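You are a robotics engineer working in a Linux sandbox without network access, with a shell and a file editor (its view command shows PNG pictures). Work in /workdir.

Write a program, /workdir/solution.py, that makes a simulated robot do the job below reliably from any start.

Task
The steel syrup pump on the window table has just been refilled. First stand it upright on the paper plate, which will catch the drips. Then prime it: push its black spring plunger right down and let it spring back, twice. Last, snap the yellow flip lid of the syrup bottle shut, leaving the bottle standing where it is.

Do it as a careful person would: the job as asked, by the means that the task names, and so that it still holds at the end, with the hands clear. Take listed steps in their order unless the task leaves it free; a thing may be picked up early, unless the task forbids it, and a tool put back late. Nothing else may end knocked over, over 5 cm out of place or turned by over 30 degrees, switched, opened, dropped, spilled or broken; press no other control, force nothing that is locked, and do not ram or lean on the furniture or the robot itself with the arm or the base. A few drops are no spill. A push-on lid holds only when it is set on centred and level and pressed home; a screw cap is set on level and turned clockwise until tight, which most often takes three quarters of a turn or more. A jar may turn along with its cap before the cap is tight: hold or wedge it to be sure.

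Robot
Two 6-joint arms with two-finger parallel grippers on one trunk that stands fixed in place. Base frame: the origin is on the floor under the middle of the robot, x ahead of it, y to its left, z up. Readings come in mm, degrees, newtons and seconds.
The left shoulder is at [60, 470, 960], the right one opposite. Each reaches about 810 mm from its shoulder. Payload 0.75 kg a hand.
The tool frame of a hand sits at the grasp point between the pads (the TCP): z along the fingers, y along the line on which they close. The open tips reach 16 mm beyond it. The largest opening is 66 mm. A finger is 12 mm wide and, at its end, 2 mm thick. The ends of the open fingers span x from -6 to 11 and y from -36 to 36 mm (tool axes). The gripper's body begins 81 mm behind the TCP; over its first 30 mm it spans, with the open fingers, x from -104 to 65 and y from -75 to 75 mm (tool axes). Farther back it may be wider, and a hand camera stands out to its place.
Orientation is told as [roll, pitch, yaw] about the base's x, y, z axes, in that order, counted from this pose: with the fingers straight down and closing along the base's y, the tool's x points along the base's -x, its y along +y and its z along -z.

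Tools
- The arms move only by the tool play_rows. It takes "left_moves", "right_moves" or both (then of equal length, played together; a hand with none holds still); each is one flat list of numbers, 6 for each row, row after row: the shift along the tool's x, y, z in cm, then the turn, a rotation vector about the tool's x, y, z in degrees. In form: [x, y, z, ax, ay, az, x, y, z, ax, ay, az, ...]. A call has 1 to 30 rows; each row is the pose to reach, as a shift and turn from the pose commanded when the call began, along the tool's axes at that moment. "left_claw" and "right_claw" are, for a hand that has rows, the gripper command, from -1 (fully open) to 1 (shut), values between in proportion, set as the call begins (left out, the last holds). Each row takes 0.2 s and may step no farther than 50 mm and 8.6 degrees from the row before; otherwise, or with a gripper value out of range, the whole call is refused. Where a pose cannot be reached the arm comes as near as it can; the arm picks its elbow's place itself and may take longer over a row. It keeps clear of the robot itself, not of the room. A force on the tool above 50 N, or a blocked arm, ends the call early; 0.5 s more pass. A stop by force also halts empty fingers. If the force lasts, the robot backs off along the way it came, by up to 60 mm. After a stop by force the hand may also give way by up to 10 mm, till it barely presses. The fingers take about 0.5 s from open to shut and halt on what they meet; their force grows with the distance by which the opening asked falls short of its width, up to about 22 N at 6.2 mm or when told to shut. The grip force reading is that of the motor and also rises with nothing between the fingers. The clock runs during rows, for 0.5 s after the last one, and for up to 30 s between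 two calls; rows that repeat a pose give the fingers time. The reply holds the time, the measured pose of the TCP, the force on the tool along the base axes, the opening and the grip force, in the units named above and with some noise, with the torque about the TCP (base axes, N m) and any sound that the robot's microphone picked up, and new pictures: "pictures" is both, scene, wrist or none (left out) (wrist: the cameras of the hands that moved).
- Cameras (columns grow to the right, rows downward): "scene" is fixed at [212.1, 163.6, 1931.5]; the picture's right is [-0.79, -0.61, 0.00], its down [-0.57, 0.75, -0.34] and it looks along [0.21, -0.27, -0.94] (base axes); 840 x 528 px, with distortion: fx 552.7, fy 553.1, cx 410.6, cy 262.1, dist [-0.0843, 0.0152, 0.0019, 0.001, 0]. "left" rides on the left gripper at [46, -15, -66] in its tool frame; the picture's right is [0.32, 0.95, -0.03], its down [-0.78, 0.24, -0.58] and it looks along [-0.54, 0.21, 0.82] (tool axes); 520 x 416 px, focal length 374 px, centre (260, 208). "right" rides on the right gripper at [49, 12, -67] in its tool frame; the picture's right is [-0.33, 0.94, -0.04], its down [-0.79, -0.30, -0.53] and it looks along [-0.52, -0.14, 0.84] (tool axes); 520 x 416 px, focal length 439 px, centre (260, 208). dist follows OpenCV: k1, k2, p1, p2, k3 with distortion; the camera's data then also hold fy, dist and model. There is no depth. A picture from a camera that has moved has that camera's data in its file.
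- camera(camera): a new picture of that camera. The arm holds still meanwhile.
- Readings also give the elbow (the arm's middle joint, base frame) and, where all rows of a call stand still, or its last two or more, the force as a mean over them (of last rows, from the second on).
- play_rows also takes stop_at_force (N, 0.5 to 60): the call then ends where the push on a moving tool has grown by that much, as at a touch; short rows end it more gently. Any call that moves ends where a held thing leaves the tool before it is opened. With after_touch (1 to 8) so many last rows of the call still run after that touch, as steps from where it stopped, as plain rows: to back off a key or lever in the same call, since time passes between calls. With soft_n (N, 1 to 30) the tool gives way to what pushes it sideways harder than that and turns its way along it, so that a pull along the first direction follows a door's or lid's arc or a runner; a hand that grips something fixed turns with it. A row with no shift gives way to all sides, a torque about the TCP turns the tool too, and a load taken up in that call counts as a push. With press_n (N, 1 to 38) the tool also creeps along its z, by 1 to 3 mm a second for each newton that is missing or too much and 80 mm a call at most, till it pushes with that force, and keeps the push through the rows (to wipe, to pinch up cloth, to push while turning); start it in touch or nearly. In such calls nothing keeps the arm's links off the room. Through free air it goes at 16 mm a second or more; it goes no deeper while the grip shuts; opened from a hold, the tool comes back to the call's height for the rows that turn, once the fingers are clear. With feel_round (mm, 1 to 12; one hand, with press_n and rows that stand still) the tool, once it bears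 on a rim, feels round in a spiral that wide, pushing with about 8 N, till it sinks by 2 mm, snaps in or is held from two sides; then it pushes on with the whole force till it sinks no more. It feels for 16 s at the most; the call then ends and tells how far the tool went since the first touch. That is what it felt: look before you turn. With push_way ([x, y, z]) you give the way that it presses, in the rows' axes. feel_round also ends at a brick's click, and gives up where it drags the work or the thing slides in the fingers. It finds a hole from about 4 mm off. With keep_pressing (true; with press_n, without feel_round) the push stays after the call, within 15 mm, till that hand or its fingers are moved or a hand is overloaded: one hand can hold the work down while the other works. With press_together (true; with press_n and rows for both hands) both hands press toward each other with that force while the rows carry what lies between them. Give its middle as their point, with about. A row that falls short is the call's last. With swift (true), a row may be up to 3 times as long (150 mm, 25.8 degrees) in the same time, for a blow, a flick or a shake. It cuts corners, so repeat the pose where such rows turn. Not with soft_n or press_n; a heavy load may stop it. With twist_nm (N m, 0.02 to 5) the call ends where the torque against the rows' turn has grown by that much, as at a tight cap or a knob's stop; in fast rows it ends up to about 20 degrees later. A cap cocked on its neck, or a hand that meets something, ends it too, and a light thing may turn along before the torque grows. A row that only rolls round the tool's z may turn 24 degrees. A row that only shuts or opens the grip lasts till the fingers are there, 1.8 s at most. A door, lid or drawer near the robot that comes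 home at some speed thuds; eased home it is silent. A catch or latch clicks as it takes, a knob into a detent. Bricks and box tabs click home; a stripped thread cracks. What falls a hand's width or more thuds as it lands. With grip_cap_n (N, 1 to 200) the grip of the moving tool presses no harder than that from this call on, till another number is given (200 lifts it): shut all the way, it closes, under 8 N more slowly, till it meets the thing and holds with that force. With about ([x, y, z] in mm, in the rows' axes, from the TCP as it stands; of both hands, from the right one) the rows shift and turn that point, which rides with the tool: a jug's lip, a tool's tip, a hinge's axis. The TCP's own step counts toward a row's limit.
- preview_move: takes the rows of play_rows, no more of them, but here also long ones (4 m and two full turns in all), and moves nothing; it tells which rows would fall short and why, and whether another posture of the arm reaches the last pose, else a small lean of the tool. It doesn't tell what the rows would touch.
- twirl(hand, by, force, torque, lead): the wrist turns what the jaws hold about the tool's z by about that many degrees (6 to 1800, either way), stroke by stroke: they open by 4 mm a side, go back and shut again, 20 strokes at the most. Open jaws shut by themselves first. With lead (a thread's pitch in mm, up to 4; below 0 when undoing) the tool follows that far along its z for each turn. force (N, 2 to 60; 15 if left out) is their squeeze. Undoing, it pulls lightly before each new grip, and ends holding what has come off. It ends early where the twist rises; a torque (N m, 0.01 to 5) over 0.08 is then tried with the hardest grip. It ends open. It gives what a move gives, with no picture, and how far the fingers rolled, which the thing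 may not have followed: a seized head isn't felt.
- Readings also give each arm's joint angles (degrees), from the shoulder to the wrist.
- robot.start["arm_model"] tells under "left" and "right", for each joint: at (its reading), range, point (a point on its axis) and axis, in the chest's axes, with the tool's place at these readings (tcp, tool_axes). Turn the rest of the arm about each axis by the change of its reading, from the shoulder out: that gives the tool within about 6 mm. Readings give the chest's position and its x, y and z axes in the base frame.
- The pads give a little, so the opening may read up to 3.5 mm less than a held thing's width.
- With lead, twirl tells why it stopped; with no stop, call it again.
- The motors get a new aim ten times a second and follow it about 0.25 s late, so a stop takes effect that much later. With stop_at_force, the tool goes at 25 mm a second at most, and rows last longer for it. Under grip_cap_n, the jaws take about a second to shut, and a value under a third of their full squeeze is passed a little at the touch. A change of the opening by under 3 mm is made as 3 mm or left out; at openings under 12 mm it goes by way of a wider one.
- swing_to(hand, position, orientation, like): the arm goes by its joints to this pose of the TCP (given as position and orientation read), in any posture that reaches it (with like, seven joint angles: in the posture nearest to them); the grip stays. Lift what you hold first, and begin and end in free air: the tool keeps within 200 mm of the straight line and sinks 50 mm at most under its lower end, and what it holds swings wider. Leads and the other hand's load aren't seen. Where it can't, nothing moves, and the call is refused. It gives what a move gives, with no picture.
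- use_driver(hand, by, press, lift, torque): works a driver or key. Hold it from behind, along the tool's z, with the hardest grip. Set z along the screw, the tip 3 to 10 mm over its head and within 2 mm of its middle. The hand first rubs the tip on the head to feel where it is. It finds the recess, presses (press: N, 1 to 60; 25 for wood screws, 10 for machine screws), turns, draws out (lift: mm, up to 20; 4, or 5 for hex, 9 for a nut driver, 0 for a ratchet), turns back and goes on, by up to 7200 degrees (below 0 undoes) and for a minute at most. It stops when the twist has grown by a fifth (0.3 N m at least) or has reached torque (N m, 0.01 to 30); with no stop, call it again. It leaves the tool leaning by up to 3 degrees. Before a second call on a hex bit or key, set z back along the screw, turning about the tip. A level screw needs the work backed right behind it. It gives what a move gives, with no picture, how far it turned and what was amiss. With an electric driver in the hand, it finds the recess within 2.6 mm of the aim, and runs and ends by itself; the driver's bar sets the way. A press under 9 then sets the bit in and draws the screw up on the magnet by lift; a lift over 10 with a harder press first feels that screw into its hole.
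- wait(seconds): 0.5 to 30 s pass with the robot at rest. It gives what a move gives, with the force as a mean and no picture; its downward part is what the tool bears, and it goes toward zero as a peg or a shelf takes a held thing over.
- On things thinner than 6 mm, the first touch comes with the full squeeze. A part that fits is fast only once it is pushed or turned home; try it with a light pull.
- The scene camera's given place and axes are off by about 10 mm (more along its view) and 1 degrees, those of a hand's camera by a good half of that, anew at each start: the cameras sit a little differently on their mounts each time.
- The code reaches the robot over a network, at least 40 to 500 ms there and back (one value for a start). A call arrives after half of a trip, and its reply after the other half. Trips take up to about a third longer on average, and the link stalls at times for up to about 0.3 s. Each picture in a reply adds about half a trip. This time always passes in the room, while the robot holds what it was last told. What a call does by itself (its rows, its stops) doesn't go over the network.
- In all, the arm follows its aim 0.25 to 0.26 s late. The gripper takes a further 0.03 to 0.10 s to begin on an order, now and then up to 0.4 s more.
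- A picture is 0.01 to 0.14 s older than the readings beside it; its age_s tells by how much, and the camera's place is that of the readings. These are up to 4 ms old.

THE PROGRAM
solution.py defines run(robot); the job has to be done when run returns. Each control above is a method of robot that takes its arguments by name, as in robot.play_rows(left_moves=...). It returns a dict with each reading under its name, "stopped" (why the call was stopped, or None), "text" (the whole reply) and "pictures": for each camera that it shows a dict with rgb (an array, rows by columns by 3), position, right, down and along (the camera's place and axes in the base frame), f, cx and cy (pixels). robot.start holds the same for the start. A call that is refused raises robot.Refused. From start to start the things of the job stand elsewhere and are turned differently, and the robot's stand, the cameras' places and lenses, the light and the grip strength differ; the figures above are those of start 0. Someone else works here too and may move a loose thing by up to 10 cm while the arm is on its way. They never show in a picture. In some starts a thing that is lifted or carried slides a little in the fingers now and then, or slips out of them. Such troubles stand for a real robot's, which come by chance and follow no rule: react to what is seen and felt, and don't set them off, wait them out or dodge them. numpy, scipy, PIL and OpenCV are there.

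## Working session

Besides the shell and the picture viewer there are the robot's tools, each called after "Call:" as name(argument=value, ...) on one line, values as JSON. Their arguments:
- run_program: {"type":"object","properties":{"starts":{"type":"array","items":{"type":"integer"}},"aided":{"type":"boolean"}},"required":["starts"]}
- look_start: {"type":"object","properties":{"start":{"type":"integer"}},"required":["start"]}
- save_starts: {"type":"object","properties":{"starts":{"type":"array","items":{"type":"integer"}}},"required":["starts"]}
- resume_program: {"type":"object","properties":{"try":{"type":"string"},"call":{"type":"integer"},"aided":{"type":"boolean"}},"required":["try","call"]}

Start 0 reads:
time_s: 0.0
left_position: [300.7, 469.8, 1160.4]
left_orientation: [0.0, 0.4, 0.0]
left_ft_force: [0.3, -0.1, -0.2]
left_moment: [-0.04, -0.07, -0.01]
left_opening: 66.1
left_grip_force: 0.2
left_joint angles: [0.1, -19.1, 0.0, 90.2, 0.0, 109.3, 0.0]
left_elbow: [18.0, 470.0, 1263.0]
right_position: [302.4, -185.3, 1164.2]
right_orientation: [-0.5, 0.5, 0.1]
right_ft_force: [0.3, -0.1, 0.7]
right_moment: [0.03, -0.1, 0.0]
right_opening: 66.1
right_grip_force: 0.1
right_joint angles: [49.6, 7.7, 0.0, 59.9, 0.1, 113.2, 49.5]
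right_elbow: [123.9, -394.9, 1248.8]
chest position: [0.1, 0.1, 959.9]
chest axes: [[1.0, 0.0, 0.0], [0.0, 1.0, 0.0], [0.0, 0.0, 1.0]]
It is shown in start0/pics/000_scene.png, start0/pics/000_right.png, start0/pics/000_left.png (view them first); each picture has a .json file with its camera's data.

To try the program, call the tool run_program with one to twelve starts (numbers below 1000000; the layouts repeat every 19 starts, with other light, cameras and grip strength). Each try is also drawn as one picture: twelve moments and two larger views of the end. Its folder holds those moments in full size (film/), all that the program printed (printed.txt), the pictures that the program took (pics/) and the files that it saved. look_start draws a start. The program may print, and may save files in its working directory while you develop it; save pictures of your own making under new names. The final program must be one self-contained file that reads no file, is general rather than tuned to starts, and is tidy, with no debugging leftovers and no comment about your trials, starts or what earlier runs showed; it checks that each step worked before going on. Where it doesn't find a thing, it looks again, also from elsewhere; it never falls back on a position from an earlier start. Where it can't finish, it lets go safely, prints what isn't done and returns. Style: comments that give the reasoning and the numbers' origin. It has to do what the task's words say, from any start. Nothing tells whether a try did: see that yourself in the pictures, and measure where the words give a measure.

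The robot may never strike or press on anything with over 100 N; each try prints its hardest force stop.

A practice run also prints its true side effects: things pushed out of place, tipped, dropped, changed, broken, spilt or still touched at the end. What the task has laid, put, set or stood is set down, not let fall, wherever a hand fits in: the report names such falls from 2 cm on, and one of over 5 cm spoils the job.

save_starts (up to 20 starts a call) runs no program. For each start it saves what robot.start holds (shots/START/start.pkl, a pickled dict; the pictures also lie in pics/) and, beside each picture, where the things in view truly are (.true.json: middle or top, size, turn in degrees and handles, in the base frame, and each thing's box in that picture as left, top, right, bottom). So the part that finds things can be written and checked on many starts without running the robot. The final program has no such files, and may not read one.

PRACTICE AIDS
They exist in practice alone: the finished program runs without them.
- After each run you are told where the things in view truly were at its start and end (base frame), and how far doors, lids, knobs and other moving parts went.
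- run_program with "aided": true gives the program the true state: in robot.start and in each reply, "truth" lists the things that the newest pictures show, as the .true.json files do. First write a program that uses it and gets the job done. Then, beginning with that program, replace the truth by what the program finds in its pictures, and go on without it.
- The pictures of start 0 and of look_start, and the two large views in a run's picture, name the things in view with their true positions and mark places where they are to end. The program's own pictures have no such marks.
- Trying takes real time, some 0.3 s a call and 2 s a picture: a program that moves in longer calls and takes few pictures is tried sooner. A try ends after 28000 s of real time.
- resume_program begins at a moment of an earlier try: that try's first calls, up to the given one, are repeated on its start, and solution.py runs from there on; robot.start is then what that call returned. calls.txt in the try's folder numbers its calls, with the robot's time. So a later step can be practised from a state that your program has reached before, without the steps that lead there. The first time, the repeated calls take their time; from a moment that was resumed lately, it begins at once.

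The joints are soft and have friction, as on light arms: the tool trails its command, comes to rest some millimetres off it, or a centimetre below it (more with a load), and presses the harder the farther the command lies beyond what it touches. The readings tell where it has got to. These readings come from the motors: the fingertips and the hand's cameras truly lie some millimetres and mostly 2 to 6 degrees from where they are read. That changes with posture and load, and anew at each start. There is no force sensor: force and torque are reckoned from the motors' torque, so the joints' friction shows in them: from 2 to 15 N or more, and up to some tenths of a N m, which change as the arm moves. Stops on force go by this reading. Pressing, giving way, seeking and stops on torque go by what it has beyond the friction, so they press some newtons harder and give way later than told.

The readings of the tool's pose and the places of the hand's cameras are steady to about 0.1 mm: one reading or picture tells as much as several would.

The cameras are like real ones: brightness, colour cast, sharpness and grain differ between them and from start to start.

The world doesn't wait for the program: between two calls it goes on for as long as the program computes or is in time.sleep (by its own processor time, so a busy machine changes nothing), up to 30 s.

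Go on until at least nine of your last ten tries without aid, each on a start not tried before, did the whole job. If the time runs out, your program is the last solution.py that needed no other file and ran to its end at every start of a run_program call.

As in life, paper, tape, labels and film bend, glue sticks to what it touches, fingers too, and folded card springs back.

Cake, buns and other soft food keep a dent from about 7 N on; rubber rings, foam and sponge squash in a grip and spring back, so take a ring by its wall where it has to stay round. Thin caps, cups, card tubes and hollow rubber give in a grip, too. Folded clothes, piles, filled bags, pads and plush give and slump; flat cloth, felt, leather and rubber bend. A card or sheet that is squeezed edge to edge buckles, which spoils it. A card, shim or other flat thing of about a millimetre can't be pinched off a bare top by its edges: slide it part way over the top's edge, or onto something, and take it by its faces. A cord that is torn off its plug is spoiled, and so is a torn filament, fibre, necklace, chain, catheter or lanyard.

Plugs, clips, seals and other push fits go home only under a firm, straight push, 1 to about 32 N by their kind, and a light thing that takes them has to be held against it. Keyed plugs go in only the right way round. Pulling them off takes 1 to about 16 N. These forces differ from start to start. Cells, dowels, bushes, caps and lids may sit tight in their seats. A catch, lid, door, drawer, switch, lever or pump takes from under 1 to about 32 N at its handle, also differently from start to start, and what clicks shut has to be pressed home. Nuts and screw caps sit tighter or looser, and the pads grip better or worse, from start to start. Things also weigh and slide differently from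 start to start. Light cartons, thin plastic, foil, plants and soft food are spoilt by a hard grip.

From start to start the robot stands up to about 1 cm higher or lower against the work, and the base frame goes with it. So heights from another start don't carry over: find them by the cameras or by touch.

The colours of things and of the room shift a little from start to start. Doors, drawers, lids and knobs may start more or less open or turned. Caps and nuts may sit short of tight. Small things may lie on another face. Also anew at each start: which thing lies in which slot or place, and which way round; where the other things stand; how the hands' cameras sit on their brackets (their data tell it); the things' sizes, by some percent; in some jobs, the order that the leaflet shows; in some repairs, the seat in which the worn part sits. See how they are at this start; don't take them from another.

```bash
cd /workdir; ls -laR . | head -50; cat start0/pics/*.json; nproc; python3 -V
```

```text
.:
total 16
drwxr-xr-x  4 agent agent 4096 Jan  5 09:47 .
drwxr-xr-x 22 root  root  4096 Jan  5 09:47 ..
drwxr-xr-x  2 agent agent 4096 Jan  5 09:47 pics
drwxr-xr-x  3 agent agent 4096 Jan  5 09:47 start0

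./pics:
total 8
drwxr-xr-x 2 agent agent 4096 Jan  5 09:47 .
drwxr-xr-x 4 agent agent 4096 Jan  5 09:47 ..

./start0:
total 12
drwxr-xr-x 3 agent agent 4096 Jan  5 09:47 .
drwxr-xr-x 4 agent agent 4096 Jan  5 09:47 ..
drwxr-xr-x 2 agent agent 4096 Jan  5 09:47 pics

./start0/pics:
total 1244
drwxr-xr-x 2 agent agent   4096 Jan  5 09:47 .
drwxr-xr-x 3 agent agent   4096 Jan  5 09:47 ..
-rw-r--r-- 1 agent agent    193 Jan  1  1970 000_left.json
-rw-r--r-- 1 agent agent 278369 Jan  1  1970 000_left.png
-rw-r--r-- 1 agent agent    198 Jan  1  1970 000_right.json
-rw-r--r-- 1 agent agent 285603 Jan  1  1970 000_right.png
-rw-r--r-- 1 agent agent    273 Jan  1  1970 000_scene.json
-rw-r--r-- 1 agent agent 684746 Jan  1  1970 000_scene.png
{"position": [254.7, 454.8, 1226.2], "right": [-0.317, 0.9478, 0.0342], "down": [0.7842, 0.2418, 0.5713], "along": [0.5333, 0.2079, -0.82], "f": 374.5, "cx": 260.0, "cy": 208.0, "age_s": 0.096}{"position": [253.5, -172.9, 1232.0], "right": [0.3252, 0.9451, 0.0324], "down": [0.7964, -0.2922, 0.5297], "along": [0.5101, -0.1465, -0.8476], "f": 439.1, "cx": 260.0, "cy": 208.0, "age_s": 0.091}{"position": [212.1, 163.6, 1931.5], "right": [-0.7939, -0.608, 0.0], "down": [-0.5722, 0.7471, -0.3382], "along": [0.2056, -0.2685, -0.9411], "f": 552.7, "cx": 410.6, "cy": 262.1, "fy": 553.1, "dist": [-0.0843, 0.0152, 0.0019, 0.001, 0], "model": "radial", "age_s": 0.077}2
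Python 3.13.15
```

View /workdir/start0/pics/000_scene.png

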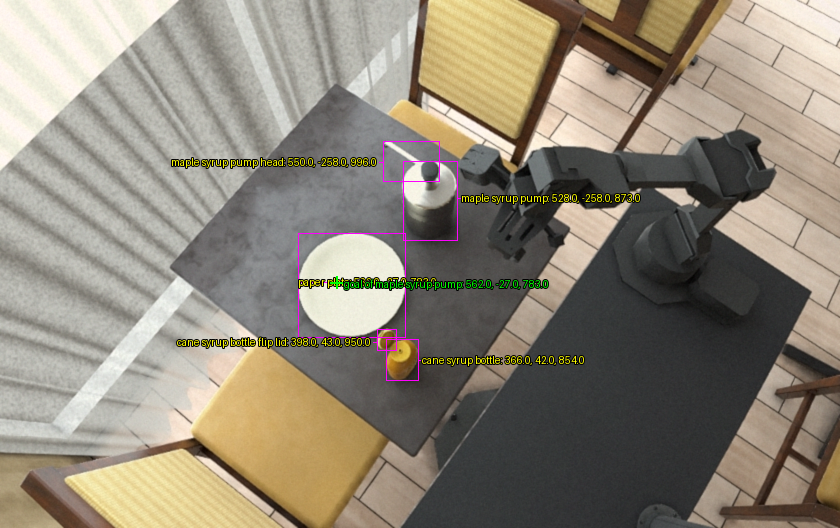

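View /workdir/start0/pics/000_right.png

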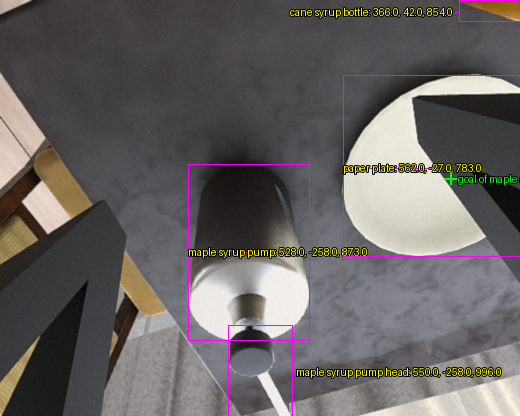

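View /workdir/start0/pics/000_left.png

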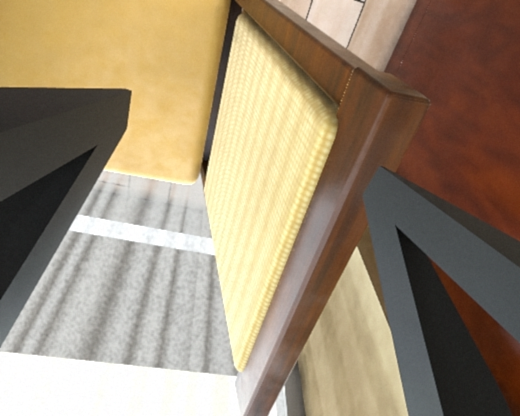

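Call:
save_starts(starts=[0,1,2,3,4,5,6,7,8,9,10,11,12,13,14,15,16,17,18,19])

```text
shots/0: start.pkl, pics/000_scene.true.json, pics/000_right.true.json, pics/000_left.true.json
shots/1: start.pkl, pics/000_scene.true.json, pics/000_right.true.json, pics/000_left.true.json
shots/2: start.pkl, pics/000_scene.true.json, pics/000_right.true.json, pics/000_left.true.json
shots/3: start.pkl, pics/000_scene.true.json, pics/000_right.true.json, pics/000_left.true.json
shots/4: start.pkl, pics/000_scene.true.json, pics/000_right.true.json, pics/000_left.true.json
shots/5: start.pkl, pics/000_scene.true.json, pics/000_right.true.json, pics/000_left.true.json
shots/6: start.pkl, pics/000_scene.true.json, pics/000_right.true.json, pics/000_left.true.json
shots/7: start.pkl, pics/000_scene.true.json, pics/000_right.true.json, pics/000_left.true.json
shots/8: start.pkl, pics/000_scene.true.json, pics/000_right.true.json, pics/000_left.true.json
shots/9: start.pkl, pics/000_scene.true.json, pics/000_right.true.json, pics/000_left.true.json
shots/10: start.pkl, pics/000_scene.true.json, pics/000_right.true.json, pics/000_left.true.json
shots/11: start.pkl, pics/000_scene.true.json, pics/000_right.true.json, pics/000_left.true.json
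shots/12: start.pkl, pics/000_scene.true.json, pics/000_right.true.json, pics/000_left.true.json
shots/13: start.pkl, pics/000_scene.true.json, pics/000_right.true.json, pics/000_left.true.json
shots/14: start.pkl, pics/000_scene.true.json, pics/000_right.true.json, pics/000_left.true.json
shots/15: start.pkl, pics/000_scene.true.json, pics/000_right.true.json, pics/000_left.true.json
shots/16: start.pkl, pics/000_scene.true.json, pics/000_right.true.json, pics/000_left.true.json
shots/17: start.pkl, pics/000_scene.true.json, pics/000_right.true.json, pics/000_left.true.json
shots/18: start.pkl, pics/000_scene.true.json, pics/000_right.true.json, pics/000_left.true.json
shots/19: start.pkl, pics/000_scene.true.json, pics/000_right.true.json, pics/000_left.true.json
```

```bash
cd /workdir; ls shots/0 shots/0/pics; cat shots/0/pics/*.true.json; python3 -c "
import pickle
d=pickle.load(open('shots/0/start.pkl','rb'))
for k,v in d.items():
    if k=='pictures':
        for c,p in v.items(): print(c,{a:(b if a!='rgb' else b.shape) for a,b in p.items()})
    else: print(k,':',v)
"; pip list 2>/dev/null
```

```text
shots/0:
pics
start.pkl

shots/0/pics:
000_left.json
000_left.png
000_left.true.json
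000_right.json
000_right.png
000_right.true.json
000_scene.json
000_scene.png
000_scene.true.json
{"time_s": 0.0, "things": [{"name": "maple syrup pump", "centre": [528.0, -258.0, 873.0], "size": [110.0, 110.0, 200.0], "yaw": 90.0, "tilt": 0, "foot_top_z": [773.0, 973.0]}, {"name": "paper plate", "centre": [562.0, -27.0, 783.0], "size": [228.0, 228.0, 20.0], "yaw": 119.0, "tilt": 0, "foot_top_z": [773.0, 793.0]}, {"name": "maple syrup pump head", "centre": [550.0, -258.0, 996.0], "handles": [[528.0, -258.0, 1007.0]], "moves": "slides", "axis": [0.0, 0.0, -1.0], "now": -0.0, "shut_open": [0.0, 13.0]}, {"name": "cane syrup bottle flip lid", "centre": [398.0, 43.0, 950.0], "handles": [[407.0, 43.0, 968.0]], "moves": "turns", "axis": [-0.03, 1.0, 0.0], "pivot": [385.0, 42.0, 936.0], "now": 124.0, "shut_open": [0.0, 150.0]}, {"name": "cane syrup bottle", "centre": [366.0, 42.0, 854.0], "size": [70.0, 45.0, 162.0], "yaw": -88.0, "tilt": 0, "foot_top_z": [773.0, 935.0]}]}{"time_s": 0.0, "things": [{"name": "maple syrup pump", "centre": [528.0, -258.0, 873.0], "size": [110.0, 110.0, 200.0], "yaw": 90.0, "tilt": 0, "foot_top_z": [773.0, 973.0], "box": [188, 164, 309, 340]}, {"name": "paper plate", "centre": [562.0, -27.0, 783.0], "size": [228.0, 228.0, 20.0], "yaw": 119.0, "tilt": 0, "foot_top_z": [773.0, 793.0], "box": [343, 75, 520, 256]}, {"name": "maple syrup pump head", "centre": [550.0, -258.0, 996.0], "handles": [[528.0, -258.0, 1007.0]], "moves": "slides", "axis": [0.0, 0.0, -1.0], "now": -0.0, "shut_open": [0.0, 13.0], "box": [228, 325, 292, 416]}, {"name": "cane syrup bottle flip lid", "centre": [398.0, 43.0, 950.0], "handles": [[407.0, 43.0, 968.0]], "moves": "turns", "axis": [-0.03, 1.0, 0.0], "pivot": [385.0, 42.0, 936.0], "now": 124.0, "shut_open": [0.0, 150.0]}, {"name":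 "cane syrup bottle", "centre": [366.0, 42.0, 854.0], "size": [70.0, 45.0, 162.0], "yaw": -88.0, "tilt": 0, "foot_top_z": [773.0, 935.0], "box": [459, 0, 520, 21]}]}{"time_s": 0.0, "things": [{"name": "maple syrup pump", "centre": [528.0, -258.0, 873.0], "size": [110.0, 110.0, 200.0], "yaw": 90.0, "tilt": 0, "foot_top_z": [773.0, 973.0], "box": [403, 161, 457, 240]}, {"name": "paper plate", "centre": [562.0, -27.0, 783.0], "size": [228.0, 228.0, 20.0], "yaw": 119.0, "tilt": 0, "foot_top_z": [773.0, 793.0], "box": [298, 233, 405, 337]}, {"name": "maple syrup pump head", "centre": [550.0, -258.0, 996.0], "handles": [[528.0, -258.0, 1007.0]], "moves": "slides", "axis": [0.0, 0.0, -1.0], "now": -0.0, "shut_open": [0.0, 13.0], "box": [383, 141, 439, 181]}, {"name": "cane syrup bottle flip lid", "centre": [398.0, 43.0, 950.0], "handles": [[407.0, 43.0, 968.0]], "moves": "turns", "axis": [-0.03, 1.0, 0.0], "pivot": [385.0, 42.0, 936.0], "now": 124.0, "shut_open": [0.0, 150.0], "box": [377, 329, 396, 350]}, {"name": "cane syrup bottle", "centre": [366.0, 42.0, 854.0], "size": [70.0, 45.0, 162.0], "yaw": -88.0, "tilt": 0, "foot_top_z": [773.0, 935.0], "box": [386, 339, 418, 380]}]}stopped : None
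text : time_s: 0.0
left_position: [300.7, 469.8, 1160.4]
left_orientation: [0.0, 0.4, 0.0]
left_ft_force: [0.3, -0.1, -0.2]
left_moment: [-0.04, -0.07, -0.01]
left_opening: 66.1
left_grip_force: 0.2
left_joint angles: [0.1, -19.1, 0.0, 90.2, 0.0, 109.3, 0.0]
left_elbow: [18.0, 470.0, 1263.0]
right_position: [302.4, -185.3, 1164.2]
right_orientation: [-0.5, 0.5, 0.1]
right_ft_force: [0.3, -0.1, 0.7]
right_moment: [0.03, -0.1, 0.0]
right_opening: 66.1
right_grip_force: 0.1
right_joint angles: [49.6, 7.7, 0.0, 59.9, 0.1, 113.2, 49.5]
right_elbow: [123.9, -394.9, 1248.8]
chest position: [0.1, 0.1, 959.9]
chest axes: [[1.0, 0.0, 0.0], [0.0, 1.0, 0.0], [0.0, 0.0, 1.0]]
time_s : 0.0
left_position : [300.7, 469.8, 1160.4]
left_orientation : [0.0, 0.4, 0.0]
left_ft_force : [0.3, -0.1, -0.2]
left_moment : [-0.04, -0.07, -0.01]
left_opening : 66.1
left_grip_force : 0.2
left_joint angles : [0.1, -19.1, 0.0, 90.2, 0.0, 109.3, 0.0]
left_elbow : [18.0, 470.0, 1263.0]
right_position : [302.4, -185.3, 1164.2]
right_orientation : [-0.5, 0.5, 0.1]
right_ft_force : [0.3, -0.1, 0.7]
right_moment : [0.03, -0.1, 0.0]
right_opening : 66.1
right_grip_force : 0.1
right_joint angles : [49.6, 7.7, 0.0, 59.9, 0.1, 113.2, 49.5]
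right_elbow : [123.9, -394.9, 1248.8]
chest position : [0.1, 0.1, 959.9]
chest axes : [[1.0, 0.0, 0.0], [0.0, 1.0, 0.0], [0.0, 0.0, 1.0]]
scene {'position': array([ 212.1,  163.6, 1931.5]), 'right': array([-0.7939, -0.608 ,  0.    ]), 'down': array([-0.5722,  0.7471, -0.3382]), 'along': array([ 0.2056, -0.2685, -0.9411]), 'f': 552.7, 'cx': 410.6, 'cy': 262.1, 'fy': 553.1, 'dist': array([-0.0843,  0.0152,  0.0019,  0.001 ,  0.    ]), 'model': 'radial', 'age_s': 0.077, 'rgb': (528, 840, 3)}
right {'position': array([ 253.5, -172.9, 1232. ]), 'right': array([0.3252, 0.9451, 0.0324]), 'down': array([ 0.7964, -0.2922,  0.5297]), 'along': array([ 0.5101, -0.1465, -0.8476]), 'f': 439.1, 'cx': 260.0, 'cy': 208.0, 'age_s': 0.091, 'rgb': (416, 520, 3)}
left {'position': array([ 254.7,  454.8, 1226.2]), 'right': array([-0.317 ,  0.9478,  0.0342]), 'down': array([0.7842, 0.2418, 0.5713]), 'along': array([ 0.5333,  0.2079, -0.82  ]), 'f': 374.5, 'cx': 260.0, 'cy': 208.0, 'age_s': 0.096, 'rgb': (416, 520, 3)}
arm_model : {'left': {'at': [0.06, -19.1, 0.0, 90.23, -0.01, 109.27, 0.03], 'range': [[-175.0, 175.0], [-104.0, 70.0], [0.0, 0.0], [2.0, 178.0], [-175.0, 175.0], [-105.0, 126.0], [-175.0, 175.0]], 'point': [[60.0, 470.0, -48.1], [60.0, 470.0, 0.0], [60.0, 470.0, 0.0], [18.1, 470.0, 303.0], [207.4, 469.8, 367.7], [302.0, 469.7, 400.0], [301.3, 469.8, 295.3]], 'axis': [[0.0, 0.0, -1.0], [0.0011, 1.0, 0.0], [0.0, 0.0, 0.0], [0.0011, 1.0, 0.0], [-0.9463, 0.001, -0.3234], [0.001, 1.0, 0.0001], [0.007, -0.0001, 1.0]], 'slides': [False, False, False, False, False, False, False], 'tcp': [300.7, 469.8, 200.3], 'tool_axes': [[-1.0, -0.0003, 0.0062], [-0.0003, 1.0, 0.0002], [-0.0062, 0.0001, -1.0]]}, 'right': {'at': [49.55, 7.68, 0.0, 59.87, 0.06, 113.19, 49.48], 'range': [[-175.0, 175.0],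 [-104.0, 70.0], [0.0, 0.0], [2.0, 178.0], [-175.0, 175.0], [-105.0, 126.0], [-175.0, 175.0]], 'point': [[60.0, -470.0, -48.0], [60.0, -470.0, 0.0], [60.0, -470.0, 0.0], [124.3, -394.6, 289.4], [244.2, -253.9, 365.8], [304.1, -183.6, 404.0], [303.2, -184.6, 299.2]], 'axis': [[0.0, 0.0, 1.0], [-0.761, 0.6488, 0.0], [0.0, 0.0, 0.0], [-0.761, 0.6488, 0.0], [0.5996, 0.7033, 0.382], [-0.7612, 0.6485, 0.0009], [-0.0089, -0.0091, -0.9999]], 'slides': [False, False, False, False, False, False, False], 'tcp': [302.4, -185.4, 204.2], 'tool_axes': [[-1.0, -0.0009, 0.0082], [-0.001, 1.0, -0.0091], [-0.0081, -0.0091, -0.9999]]}}
```

```bash
cd /workdir; python3 -c "
import json,pickle,numpy as np
for s in range(20):
    t=json.load(open(f'shots/{s}/pics/000_scene.true.json'))['things']
    d=pickle.load(open(f'shots/{s}/start.pkl','rb'))
    print('---',s,d['pictures']['scene']['position'],d['pictures']['scene']['along'],d['pictures']['scene']['f'],d['left_position'],d['right_position'], d['arm_model']['right']['point'][1])
    for x in t: print('   ',{k:v for k,v in x.items() if k not in('box',)})
"
python3 -c "
from PIL import Image
for k in range(2):
    W=Image.new('RGB',(560*3,352*4))
    for i in range(12):
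        s=k*12+i
        if s<20: W.paste(Image.open(f'shots/{s}/pics/000_scene.png').resize((560,352)),((i%3)*560,(i//3)*352))
    W.save(f'/tmp/sc{k}.png')
"; python3 -c "import cv2,scipy,numpy;print(cv2.__version__,scipy.__version__,numpy.__version__)"; python3 -c "import torch"; python3 -c "import matplotlib";python3 -c "import sklearn"; which gcc g++; free -g
```

```text
--- 0 [ 212.1  163.6 1931.5] [ 0.2056 -0.2685 -0.9411] 552.7 [300.7, 469.8, 1160.4] [302.4, -185.3, 1164.2] [60.0, -470.0, 0.0]
    {'name': 'maple syrup pump', 'centre': [528.0, -258.0, 873.0], 'size': [110.0, 110.0, 200.0], 'yaw': 90.0, 'tilt': 0, 'foot_top_z': [773.0, 973.0]}
    {'name': 'paper plate', 'centre': [562.0, -27.0, 783.0], 'size': [228.0, 228.0, 20.0], 'yaw': 119.0, 'tilt': 0, 'foot_top_z': [773.0, 793.0]}
    {'name': 'maple syrup pump head', 'centre': [550.0, -258.0, 996.0], 'handles': [[528.0, -258.0, 1007.0]], 'moves': 'slides', 'axis': [0.0, 0.0, -1.0], 'now': -0.0, 'shut_open': [0.0, 13.0]}
    {'name': 'cane syrup bottle flip lid', 'centre': [398.0, 43.0, 950.0], 'handles': [[407.0, 43.0, 968.0]], 'moves': 'turns', 'axis': [-0.03, 1.0, 0.0], 'pivot': [385.0, 42.0, 936.0], 'now': 124.0, 'shut_open': [0.0, 150.0]}
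    {'name': 'cane syrup bottle', 'centre': [366.0, 42.0, 854.0], 'size': [70.0, 45.0, 162.0], 'yaw': -88.0, 'tilt': 0, 'foot_top_z': [773.0, 935.0]}
--- 1 [ 491.9  200.7 1880.3] [-0.1801 -0.1877 -0.9656] 674.4 [302.7, 185.2, 1160.1] [299.9, -470.5, 1157.7] [60.0, -470.0, 0.0]
    {'name': 'maple syrup pump', 'centre': [527.0, -63.0, 869.0], 'size': [110.0, 110.0, 200.0], 'yaw': 7.0, 'tilt': 0, 'foot_top_z': [769.0, 969.0]}
    {'name': 'paper plate', 'centre': [563.0, 139.0, 779.0], 'size': [228.0, 228.0, 20.0], 'yaw': 128.0, 'tilt': 0, 'foot_top_z': [769.0, 789.0]}
    {'name': 'maple syrup pump head', 'centre': [530.0, -85.0, 992.0], 'handles': [[527.0, -63.0, 1003.0]], 'moves': 'slides', 'axis': [0.0, 0.0, -1.0], 'now': -0.0, 'shut_open': [0.0, 13.0]}
    {'name': 'cane syrup bottle flip lid', 'centre': [393.0, 224.0, 943.0], 'handles': [[409.0, 225.0, 956.0]], 'moves': 'turns', 'axis': [-0.04, 1.0, 0.0], 'pivot': [374.0, 223.0, 936.0], 'now': 148.6, 'shut_open': [0.0, 150.0]}
    {'name': 'cane syrup bottle', 'centre': [356.0, 223.0, 852.0], 'size': [72.0, 46.0, 166.0], 'yaw': -88.0, 'tilt': 0, 'foot_top_z': [769.0, 935.0]}
--- 2 [ 469.9 -197.  1942.8] [-0.0872  0.294  -0.9518] 688.0 [291.8, 300.9, 1161.2] [300.3, -469.7, 1157.5] [60.0, -470.0, 0.0]
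    {'name': 'maple syrup pump', 'centre': [519.0, -45.0, 869.0], 'size': [110.0, 110.0, 200.0], 'yaw': -44.0, 'tilt': 0, 'foot_top_z': [769.0, 969.0]}
    {'name': 'paper plate', 'centre': [570.0, 179.0, 779.0], 'size': [228.0, 228.0, 20.0], 'yaw': 161.0, 'tilt': 0, 'foot_top_z': [769.0, 789.0]}
    {'name': 'maple syrup pump head', 'centre': [504.0, -61.0, 992.0], 'handles': [[519.0, -45.0, 1003.0]], 'moves': 'slides', 'axis': [0.0, 0.0, -1.0], 'now': -0.0, 'shut_open': [0.0, 13.0]}
    {'name': 'cane syrup bottle flip lid', 'centre': [407.0, 266.0, 944.0], 'handles': [[414.0, 265.0, 963.0]], 'moves': 'turns', 'axis': [0.09, 1.0, 0.0], 'pivot': [395.0, 267.0, 929.0], 'now': 120.0, 'shut_open': [0.0, 150.0]}
    {'name': 'cane syrup bottle', 'centre': [377.0, 269.0, 848.0], 'size': [69.0, 44.0, 160.0], 'yaw': -95.0, 'tilt': 0, 'foot_top_z': [769.0, 928.0]}
--- 3 [ 528.2 -147.5 1912.3] [-0.1882  0.1909 -0.9634] 610.6 [309.4, 174.1, 1159.2] [300.2, -470.0, 1157.9] [60.0, -470.0, 0.0]
    {'name': 'maple syrup pump', 'centre': [514.0, -103.0, 868.0], 'size': [110.0, 110.0, 200.0], 'yaw': 116.0, 'tilt': 0, 'foot_top_z': [768.0, 968.0]}
    {'name': 'paper plate', 'centre': [550.0, 126.0, 778.0], 'size': [228.0, 228.0, 20.0], 'yaw': -19.0, 'tilt': 0, 'foot_top_z': [768.0, 788.0]}
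    {'name': 'maple syrup pump head', 'centre': [534.0, -93.0, 992.0], 'handles': [[514.0, -103.0, 1002.0]], 'moves': 'slides', 'axis': [0.0, 0.0, -1.0], 'now': -0.0, 'shut_open': [0.0, 13.0]}
    {'name': 'cane syrup bottle flip lid', 'centre': [393.0, 205.0, 954.0], 'handles': [[406.0, 205.0, 972.0]], 'moves': 'turns', 'axis': [0.01, 1.0, 0.0], 'pivot': [377.0, 205.0, 942.0], 'now': 133.4, 'shut_open': [0.0, 150.0]}
    {'name': 'cane syrup bottle', 'centre': [357.0, 205.0, 854.0], 'size': [75.0, 48.0, 173.0], 'yaw': -90.0, 'tilt': 0, 'foot_top_z': [768.0, 941.0]}
--- 4 [ 680.1 -258.3 1853.3] [-0.3932  0.1496 -0.9072] 552.0 [293.0, 200.2, 1162.8] [300.3, -470.5, 1157.6] [60.0, -470.0, 0.0]
    {'name': 'maple syrup pump', 'centre': [527.0, -116.0, 871.0], 'size': [110.0, 110.0, 200.0], 'yaw': 22.0, 'tilt': 0, 'foot_top_z': [771.0, 971.0]}
    {'name': 'paper plate', 'centre': [558.0, 114.0, 781.0], 'size': [228.0, 228.0, 20.0], 'yaw': 175.0, 'tilt': 0, 'foot_top_z': [771.0, 791.0]}
    {'name': 'maple syrup pump head', 'centre': [536.0, -137.0, 995.0], 'handles': [[527.0, -116.0, 1005.0]], 'moves': 'slides', 'axis': [0.0, 0.0, -1.0], 'now': -0.0, 'shut_open': [0.0, 13.0]}
    {'name': 'cane syrup bottle flip lid', 'centre': [402.0, 197.0, 957.0], 'handles': [[416.0, 197.0, 974.0]], 'moves': 'turns', 'axis': [0.02, 1.0, 0.0], 'pivot': [385.0, 197.0, 946.0], 'now': 137.9, 'shut_open': [0.0, 150.0]}
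    {'name': 'cane syrup bottle', 'centre': [365.0, 198.0, 858.0], 'size': [75.0, 48.0, 174.0], 'yaw': -91.0, 'tilt': 0, 'foot_top_z': [771.0, 945.0]}
--- 5 [ 672.  -260.5 1808.9] [-0.3362  0.2209 -0.9155] 526.8 [280.6, 77.5, 1157.1] [300.1, -187.9, 1158.8] [60.0, -470.0, 0.0]
    {'name': 'maple syrup pump', 'centre': [533.0, -243.0, 867.0], 'size': [110.0, 110.0, 200.0], 'yaw': 89.0, 'tilt': 0, 'foot_top_z': [767.0, 967.0]}
    {'name': 'paper plate', 'centre': [549.0, -13.0, 777.0], 'size': [228.0, 228.0, 20.0], 'yaw': -71.0, 'tilt': 0, 'foot_top_z': [767.0, 787.0]}
    {'name': 'maple syrup pump head', 'centre': [555.0, -244.0, 991.0], 'handles': [[533.0, -243.0, 1001.0]], 'moves': 'slides', 'axis': [0.0, 0.0, -1.0], 'now': -0.0, 'shut_open': [0.0, 13.0]}
    {'name': 'cane syrup bottle flip lid', 'centre': [375.0, 42.0, 939.0], 'handles': [[382.0, 43.0, 957.0]], 'moves': 'turns', 'axis': [-0.08, 1.0, 0.0], 'pivot': [363.0, 41.0, 924.0], 'now': 120.0, 'shut_open': [0.0, 150.0]}
    {'name': 'cane syrup bottle', 'centre': [345.0, 40.0, 845.0], 'size': [68.0, 43.0, 156.0], 'yaw': -86.0, 'tilt': 0, 'foot_top_z': [767.0, 923.0]}
--- 6 [ 601.9 -290.5 1828.8] [-0.2635  0.265  -0.9276] 537.8 [278.2, 85.7, 1166.2] [269.5, -107.1, 1165.5] [60.0, -470.0, 0.0]
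    {'name': 'maple syrup pump', 'centre': [513.0, -212.0, 875.0], 'size': [110.0, 110.0, 200.0], 'yaw': 154.0, 'tilt': 0, 'foot_top_z': [775.0, 975.0]}
    {'name': 'paper plate', 'centre': [585.0, -10.0, 785.0], 'size': [228.0, 228.0, 20.0], 'yaw': 96.0, 'tilt': 0, 'foot_top_z': [775.0, 795.0]}
    {'name': 'maple syrup pump head', 'centre': [522.0, -192.0, 998.0], 'handles': [[513.0, -212.0, 1009.0]], 'moves': 'slides', 'axis': [0.0, 0.0, -1.0], 'now': -0.0, 'shut_open': [0.0, 13.0]}
    {'name': 'cane syrup bottle flip lid', 'centre': [426.0, 99.0, 952.0], 'handles': [[437.0, 98.0, 970.0]], 'moves': 'turns', 'axis': [0.09, 1.0, 0.0], 'pivot': [411.0, 100.0, 940.0], 'now': 130.6, 'shut_open': [0.0, 150.0]}
    {'name': 'cane syrup bottle', 'centre': [393.0, 101.0, 857.0], 'size': [71.0, 45.0, 164.0], 'yaw': -95.0, 'tilt': 0, 'foot_top_z': [775.0, 939.0]}
--- 7 [ 640.8 -181.5 1822.6] [-0.3089  0.0706 -0.9485] 523.4 [278.2, 84.3, 1154.5] [287.5, -206.6, 1155.9] [60.0, -470.0, 0.0]
    {'name': 'maple syrup pump', 'centre': [525.0, -275.0, 864.0], 'size': [110.0, 110.0, 200.0], 'yaw': -8.0, 'tilt': 0, 'foot_top_z': [764.0, 964.0]}
    {'name': 'paper plate', 'centre': [573.0, -57.0, 774.0], 'size': [228.0, 228.0, 20.0], 'yaw': 176.0, 'tilt': 0, 'foot_top_z': [764.0, 784.0]}
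    {'name': 'maple syrup pump head', 'centre': [522.0, -296.0, 987.0], 'handles': [[525.0, -275.0, 998.0]], 'moves': 'slides', 'axis': [0.0, 0.0, -1.0], 'now': -0.0, 'shut_open': [0.0, 13.0]}
    {'name': 'cane syrup bottle flip lid', 'centre': [404.0, 20.0, 934.0], 'handles': [[414.0, 20.0, 950.0]], 'moves': 'turns', 'axis': [0.02, 1.0, 0.0], 'pivot': [389.0, 20.0, 922.0], 'now': 130.7, 'shut_open': [0.0, 150.0]}
    {'name': 'cane syrup bottle', 'centre': [371.0, 21.0, 842.0], 'size': [68.0, 43.0, 157.0], 'yaw': -91.0, 'tilt': 0, 'foot_top_z': [764.0, 921.0]}
--- 8 [ 655.3 -159.3 1895.2] [-0.2952  0.0296 -0.955 ] 545.5 [294.1, 198.8, 1163.8] [300.0, -470.3, 1157.7] [60.0, -470.0, 0.0]
    {'name': 'maple syrup pump', 'centre': [569.0, -107.0, 871.0], 'size': [110.0, 110.0, 200.0], 'yaw': 167.0, 'tilt': 0, 'foot_top_z': [771.0, 971.0]}
    {'name': 'paper plate', 'centre': [584.0, 116.0, 781.0], 'size': [228.0, 228.0, 20.0], 'yaw': -140.0, 'tilt': 0, 'foot_top_z': [771.0, 791.0]}
    {'name': 'maple syrup pump head', 'centre': [574.0, -86.0, 995.0], 'handles': [[569.0, -107.0, 1005.0]], 'moves': 'slides', 'axis': [0.0, 0.0, -1.0], 'now': -0.0, 'shut_open': [0.0, 13.0]}
    {'name': 'cane syrup bottle flip lid', 'centre': [418.0, 183.0, 959.0], 'handles': [[430.0, 184.0, 977.0]], 'moves': 'turns', 'axis': [-0.05, 1.0, 0.0], 'pivot': [401.0, 182.0, 947.0], 'now': 133.7, 'shut_open': [0.0, 150.0]}
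    {'name': 'cane syrup bottle', 'centre': [381.0, 181.0, 859.0], 'size': [75.0, 48.0, 174.0], 'yaw': -87.0, 'tilt': 0, 'foot_top_z': [771.0, 946.0]}
--- 9 [ 696.3 -197.8 1850.1] [-0.3734  0.0679 -0.9252] 573.2 [264.0, 120.4, 1161.3] [300.0, -469.7, 1157.3] [60.0, -470.0, 0.0]
    {'name': 'maple syrup pump', 'centre': [509.0, -142.0, 871.0], 'size': [110.0, 110.0, 200.0], 'yaw': 78.0, 'tilt': 0, 'foot_top_z': [771.0, 971.0]}
    {'name': 'paper plate', 'centre': [574.0, 82.0, 781.0], 'size': [228.0, 228.0, 20.0], 'yaw': -102.0, 'tilt': 0, 'foot_top_z': [771.0, 791.0]}
    {'name': 'maple syrup pump head', 'centre': [531.0, -147.0, 994.0], 'handles': [[509.0, -142.0, 1005.0]], 'moves': 'slides', 'axis': [0.0, 0.0, -1.0], 'now': -0.0, 'shut_open': [0.0, 13.0]}
    {'name': 'cane syrup bottle flip lid', 'centre': [403.0, 176.0, 952.0], 'handles': [[411.0, 175.0, 971.0]], 'moves': 'turns', 'axis': [0.09, 1.0, 0.0], 'pivot': [389.0, 177.0, 938.0], 'now': 123.1, 'shut_open': [0.0, 150.0]}
    {'name': 'cane syrup bottle', 'centre': [370.0, 179.0, 854.0], 'size': [72.0, 46.0, 166.0], 'yaw': -95.0, 'tilt': 0, 'foot_top_z': [771.0, 937.0]}
--- 10 [ -96.2 -271.1 2203.9] [ 0.36   -0.008  -0.9329] 462.5 [299.9, 470.2, 1157.6] [66.1, -736.0, 1154.0] [60.0, -470.0, 0.0]
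    {'name': 'maple syrup pump', 'centre': [269.0, -948.0, 863.0], 'size': [110.0, 110.0, 200.0], 'yaw': 118.0, 'tilt': 0, 'foot_top_z': [763.0, 963.0]}
    {'name': 'paper plate', 'centre': [449.0, -851.0, 773.0], 'size': [228.0, 228.0, 20.0], 'yaw': -136.0, 'tilt': 0, 'foot_top_z': [763.0, 783.0]}
    {'name': 'maple syrup pump head', 'centre': [289.0, -938.0, 987.0], 'handles': [[269.0, -948.0, 997.0]], 'moves': 'slides', 'axis': [0.0, 0.0, -1.0], 'now': -0.0, 'shut_open': [0.0, 13.0]}
    {'name': 'cane syrup bottle flip lid', 'centre': [410.0, -657.0, 950.0], 'handles': [[413.0, -660.0, 971.0]], 'moves': 'turns', 'axis': [0.78, 0.63, 0.0], 'pivot': [404.0, -650.0, 933.0], 'now': 109.6, 'shut_open': [0.0, 150.0]}
--- 11 [ 508.3   76.4 1938.6] [-0.1294 -0.1588 -0.9788] 681.2 [300.6, 470.6, 1189.6] [296.5, -195.9, 1192.2] [60.0, -470.0, 0.0]
    {'name': 'maple syrup pump', 'centre': [524.0, -259.0, 879.0], 'size': [110.0, 110.0, 200.0], 'yaw': -125.0, 'tilt': 0, 'foot_top_z': [779.0, 979.0]}
    {'name': 'paper plate', 'centre': [553.0, -24.0, 789.0], 'size': [228.0, 228.0, 20.0], 'yaw': -169.0, 'tilt': 0, 'foot_top_z': [779.0, 799.0]}
    {'name': 'maple syrup pump head', 'centre': [506.0, -246.0, 1002.0], 'handles': [[524.0, -259.0, 1013.0]], 'moves': 'slides', 'axis': [0.0, 0.0, -1.0], 'now': -0.0, 'shut_open': [0.0, 13.0]}
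    {'name': 'cane syrup bottle flip lid', 'centre': [398.0, 54.0, 976.0], 'handles': [[404.0, 54.0, 998.0]], 'moves': 'turns', 'axis': [0.04, 1.0, 0.0], 'pivot': [385.0, 55.0, 959.0], 'now': 115.6, 'shut_open': [0.0, 150.0]}
    {'name': 'cane syrup bottle', 'centre': [365.0, 56.0, 868.0], 'size': [78.0, 50.0, 179.0], 'yaw': -93.0, 'tilt': 0, 'foot_top_z': [779.0, 958.0]}
--- 12 [ 759.  -202.8 1947.3] [-0.304   0.1314 -0.9436] 493.6 [299.8, 469.5, 1157.1] [294.4, -298.0, 1184.7] [60.0, -470.0, 0.0]
    {'name': 'maple syrup pump', 'centre': [539.0, -416.0, 863.0], 'size': [110.0, 110.0, 200.0], 'yaw': 150.0, 'tilt': 0, 'foot_top_z': [763.0, 963.0]}
    {'name': 'paper plate', 'centre': [618.0, -212.0, 773.0], 'size': [228.0, 228.0, 20.0], 'yaw': -34.0, 'tilt': 0, 'foot_top_z': [763.0, 783.0]}
    {'name': 'maple syrup pump head', 'centre': [550.0, -397.0, 986.0], 'handles': [[539.0, -416.0, 997.0]], 'moves': 'slides', 'axis': [0.0, 0.0, -1.0], 'now': -0.0, 'shut_open': [0.0, 13.0]}
    {'name': 'cane syrup bottle flip lid', 'centre': [461.0, -104.0, 941.0], 'handles': [[475.0, -105.0, 957.0]], 'moves': 'turns', 'axis': [0.11, 0.99, 0.0], 'pivot': [444.0, -102.0, 931.0], 'now': 139.8, 'shut_open': [0.0, 150.0]}
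    {'name': 'cane syrup bottle', 'centre': [425.0, -100.0, 846.0], 'size': [73.0, 46.0, 167.0], 'yaw': -96.0, 'tilt': 0, 'foot_top_z': [763.0, 930.0]}
--- 13 [ 780.5   48.1 1959.5] [-0.3016 -0.0459 -0.9523] 612.6 [300.0, 470.3, 1157.1] [281.2, -215.8, 1151.6] [60.0, -470.0, 0.0]
    {'name': 'maple syrup pump', 'centre': [605.0, -370.0, 860.0], 'size': [110.0, 110.0, 200.0], 'yaw': 83.0, 'tilt': 0, 'foot_top_z': [760.0, 960.0]}
    {'name': 'paper plate', 'centre': [672.0, -159.0, 770.0], 'size': [228.0, 228.0, 20.0], 'yaw': -78.0, 'tilt': 0, 'foot_top_z': [760.0, 780.0]}
    {'name': 'maple syrup pump head', 'centre': [627.0, -373.0, 984.0], 'handles': [[605.0, -370.0, 994.0]], 'moves': 'slides', 'axis': [0.0, 0.0, -1.0], 'now': -0.0, 'shut_open': [0.0, 13.0]}
    {'name': 'cane syrup bottle flip lid', 'centre': [520.0, -66.0, 956.0], 'handles': [[526.0, -67.0, 977.0]], 'moves': 'turns', 'axis': [0.1, 0.99, 0.0], 'pivot': [507.0, -65.0, 939.0], 'now': 116.8, 'shut_open': [0.0, 150.0]}
    {'name': 'cane syrup bottle', 'centre': [487.0, -62.0, 849.0], 'size': [77.0, 49.0, 177.0], 'yaw': -96.0, 'tilt': 0, 'foot_top_z': [760.0, 937.0]}
--- 14 [ 483.7 -203.9 1931.4] [-0.1105  0.2612 -0.9589] 661.1 [285.7, 211.1, 1168.3] [300.3, -470.3, 1157.4] [60.0, -470.0, 0.0]
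    {'name': 'maple syrup pump', 'centre': [514.0, -89.0, 876.0], 'size': [110.0, 110.0, 200.0], 'yaw': 163.0, 'tilt': 0, 'foot_top_z': [776.0, 976.0]}
    {'name': 'paper plate', 'centre': [562.0, 125.0, 786.0], 'size': [228.0, 228.0, 20.0], 'yaw': -130.0, 'tilt': 0, 'foot_top_z': [776.0, 796.0]}
    {'name': 'maple syrup pump head', 'centre': [521.0, -68.0, 1000.0], 'handles': [[514.0, -89.0, 1010.0]], 'moves': 'slides', 'axis': [0.0, 0.0, -1.0], 'now': -0.0, 'shut_open': [0.0, 13.0]}
    {'name': 'cane syrup bottle flip lid', 'centre': [392.0, 220.0, 945.0], 'handles': [[406.0, 220.0, 960.0]], 'moves': 'turns', 'axis': [0.05, 1.0, 0.0], 'pivot': [375.0, 221.0, 937.0], 'now': 143.1, 'shut_open': [0.0, 150.0]}
    {'name': 'cane syrup bottle', 'centre': [357.0, 222.0, 856.0], 'size': [69.0, 44.0, 159.0], 'yaw': -93.0, 'tilt': 0, 'foot_top_z': [776.0, 936.0]}
--- 15 [ 426.2  -91.6 1894.4] [-0.0909  0.0747 -0.9931] 538.9 [262.3, 125.4, 1169.7] [260.9, -127.4, 1169.9] [60.0, -470.0, 0.0]
    {'name': 'maple syrup pump', 'centre': [509.0, -183.0, 878.0], 'size': [110.0, 110.0, 200.0], 'yaw': 99.0, 'tilt': 0, 'foot_top_z': [778.0, 978.0]}
    {'name': 'paper plate', 'centre': [571.0, 36.0, 788.0], 'size': [228.0, 228.0, 20.0], 'yaw': -42.0, 'tilt': 0, 'foot_top_z': [778.0, 798.0]}
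    {'name': 'maple syrup pump head', 'centre': [530.0, -179.0, 1002.0], 'handles': [[509.0, -183.0, 1012.0]], 'moves': 'slides', 'axis': [0.0, 0.0, -1.0], 'now': -0.0, 'shut_open': [0.0, 13.0]}
    {'name': 'cane syrup bottle flip lid', 'centre': [415.0, 123.0, 948.0], 'handles': [[423.0, 122.0, 966.0]], 'moves': 'turns', 'axis': [0.11, 0.99, 0.0], 'pivot': [402.0, 124.0, 935.0], 'now': 123.0, 'shut_open': [0.0, 150.0]}
    {'name': 'cane syrup bottle', 'centre': [385.0, 126.0, 856.0], 'size': [67.0, 43.0, 156.0], 'yaw': -96.0, 'tilt': 0, 'foot_top_z': [778.0, 934.0]}
--- 16 [ 366.6  -85.9 1890.3] [ 0.0016  0.0656 -0.9978] 667.7 [260.8, 128.2, 1164.9] [256.3, -137.1, 1164.7] [60.0, -470.0, 0.0]
    {'name': 'maple syrup pump', 'centre': [500.0, -204.0, 873.0], 'size': [110.0, 110.0, 200.0], 'yaw': -161.0, 'tilt': 0, 'foot_top_z': [773.0, 973.0]}
    {'name': 'paper plate', 'centre': [554.0, 42.0, 783.0], 'size': [228.0, 228.0, 20.0], 'yaw': -59.0, 'tilt': 0, 'foot_top_z': [773.0, 793.0]}
    {'name': 'maple syrup pump head', 'centre': [493.0, -184.0, 997.0], 'handles': [[500.0, -204.0, 1007.0]], 'moves': 'slides', 'axis': [0.0, 0.0, -1.0], 'now': -0.0, 'shut_open': [0.0, 13.0]}
    {'name': 'cane syrup bottle flip lid', 'centre': [384.0, 115.0, 944.0], 'handles': [[391.0, 114.0, 962.0]], 'moves': 'turns', 'axis': [0.04, 1.0, 0.0], 'pivot': [372.0, 115.0, 930.0], 'now': 120.0, 'shut_open': [0.0, 150.0]}
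    {'name': 'cane syrup bottle', 'centre': [354.0, 116.0, 851.0], 'size': [67.0, 43.0, 155.0], 'yaw': -92.0, 'tilt': 0, 'foot_top_z': [773.0, 929.0]}
--- 17 [ 703.1   76.1 1824.1] [-0.3594 -0.1442 -0.922 ] 604.7 [274.8, 94.9, 1164.1] [272.0, -102.5, 1164.3] [60.0, -470.0, 0.0]
    {'name': 'maple syrup pump', 'centre': [520.0, -203.0, 873.0], 'size': [110.0, 110.0, 200.0], 'yaw': -92.0, 'tilt': 0, 'foot_top_z': [773.0, 973.0]}
    {'name': 'paper plate', 'centre': [578.0, 17.0, 783.0], 'size': [228.0, 228.0, 20.0], 'yaw': 101.0, 'tilt': 0, 'foot_top_z': [773.0, 793.0]}
    {'name': 'maple syrup pump head', 'centre': [499.0, -202.0, 997.0], 'handles': [[520.0, -203.0, 1007.0]], 'moves': 'slides', 'axis': [0.0, 0.0, -1.0], 'now': -0.0, 'shut_open': [0.0, 13.0]}
    {'name': 'cane syrup bottle flip lid', 'centre': [411.0, 115.0, 949.0], 'handles': [[417.0, 115.0, 968.0]], 'moves': 'turns', 'axis': [0.1, 1.0, 0.0], 'pivot': [400.0, 116.0, 934.0], 'now': 116.3, 'shut_open': [0.0, 150.0]}
    {'name': 'cane syrup bottle', 'centre': [381.0, 118.0, 853.0], 'size': [69.0, 44.0, 159.0], 'yaw': -96.0, 'tilt': 0, 'foot_top_z': [773.0, 933.0]}
--- 18 [ 701.4   67.4 1913.7] [-0.3157 -0.0402 -0.948 ] 616.3 [300.2, 469.6, 1163.8] [272.7, -226.2, 1167.3] [60.0, -470.0, 0.0]
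    {'name': 'maple syrup pump', 'centre': [518.0, -313.0, 875.0], 'size': [110.0, 110.0, 200.0], 'yaw': 12.0, 'tilt': 0, 'foot_top_z': [775.0, 975.0]}
    {'name': 'paper plate', 'centre': [587.0, -98.0, 785.0], 'size': [228.0, 228.0, 20.0], 'yaw': 7.0, 'tilt': 0, 'foot_top_z': [775.0, 795.0]}
    {'name': 'maple syrup pump head', 'centre': [523.0, -334.0, 999.0], 'handles': [[518.0, -313.0, 1009.0]], 'moves': 'slides', 'axis': [0.0, 0.0, -1.0], 'now': -0.0, 'shut_open': [0.0, 13.0]}
    {'name': 'cane syrup bottle flip lid', 'centre': [419.0, -13.0, 946.0], 'handles': [[423.0, -13.0, 965.0]], 'moves': 'turns', 'axis': [0.08, 1.0, 0.0], 'pivot': [410.0, -12.0, 930.0], 'now': 109.0, 'shut_open': [0.0, 150.0]}
    {'name': 'cane syrup bottle', 'centre': [393.0, -11.0, 852.0], 'size': [67.0, 43.0, 154.0], 'yaw': -95.0, 'tilt': 0, 'foot_top_z': [775.0, 929.0]}
--- 19 [ 587.   143.8 1935.9] [-0.2422 -0.1011 -0.9649] 614.3 [300.1, 470.3, 1160.6] [284.0, -212.8, 1164.8] [60.0, -470.0, 0.0]
    {'name': 'maple syrup pump', 'centre': [528.0, -258.0, 873.0], 'size': [110.0, 110.0, 200.0], 'yaw': 90.0, 'tilt': 0, 'foot_top_z': [773.0, 973.0]}
    {'name': 'paper plate', 'centre': [562.0, -27.0, 783.0], 'size': [228.0, 228.0, 20.0], 'yaw': 119.0, 'tilt': 0, 'foot_top_z': [773.0, 793.0]}
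    {'name': 'maple syrup pump head', 'centre': [550.0, -258.0, 996.0], 'handles': [[528.0, -258.0, 1007.0]], 'moves': 'slides', 'axis': [0.0, 0.0, -1.0], 'now': -0.0, 'shut_open': [0.0, 13.0]}
    {'name': 'cane syrup bottle flip lid', 'centre': [398.0, 43.0, 950.0], 'handles': [[407.0, 43.0, 968.0]], 'moves': 'turns', 'axis': [-0.03, 1.0, 0.0], 'pivot': [385.0, 42.0, 936.0], 'now': 124.0, 'shut_open': [0.0, 150.0]}
    {'name': 'cane syrup bottle', 'centre': [366.0, 42.0, 854.0], 'size': [70.0, 45.0, 162.0], 'yaw': -88.0, 'tilt': 0, 'foot_top_z': [773.0, 935.0]}
4.12.0 1.16.1 2.3.5
               total        used        free      shared  buff/cache   available
Mem:               3           0           3           0           0           3
Swap:              0           0           0Traceback (most recent call last):
  File "<string>", line 1, in <module>
    import torch
ModuleNotFoundError: No module named 'torch'
Traceback (most recent call last):
  File "<string>", line 1, in <module>
    import matplotlib
ModuleNotFoundError: No module named 'matplotlib'
Traceback (most recent call last):
  File "<string>", line 1, in <module>
    import sklearn
ModuleNotFoundError: No module named 'sklearn'
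which: no gcc in (/usr/local/sbin:/usr/local/bin:/usr/sbin:/usr/bin:/sbin:/bin)
which: no g++ in (/usr/local/sbin:/usr/local/bin:/usr/sbin:/usr/bin:/sbin:/bin)
```

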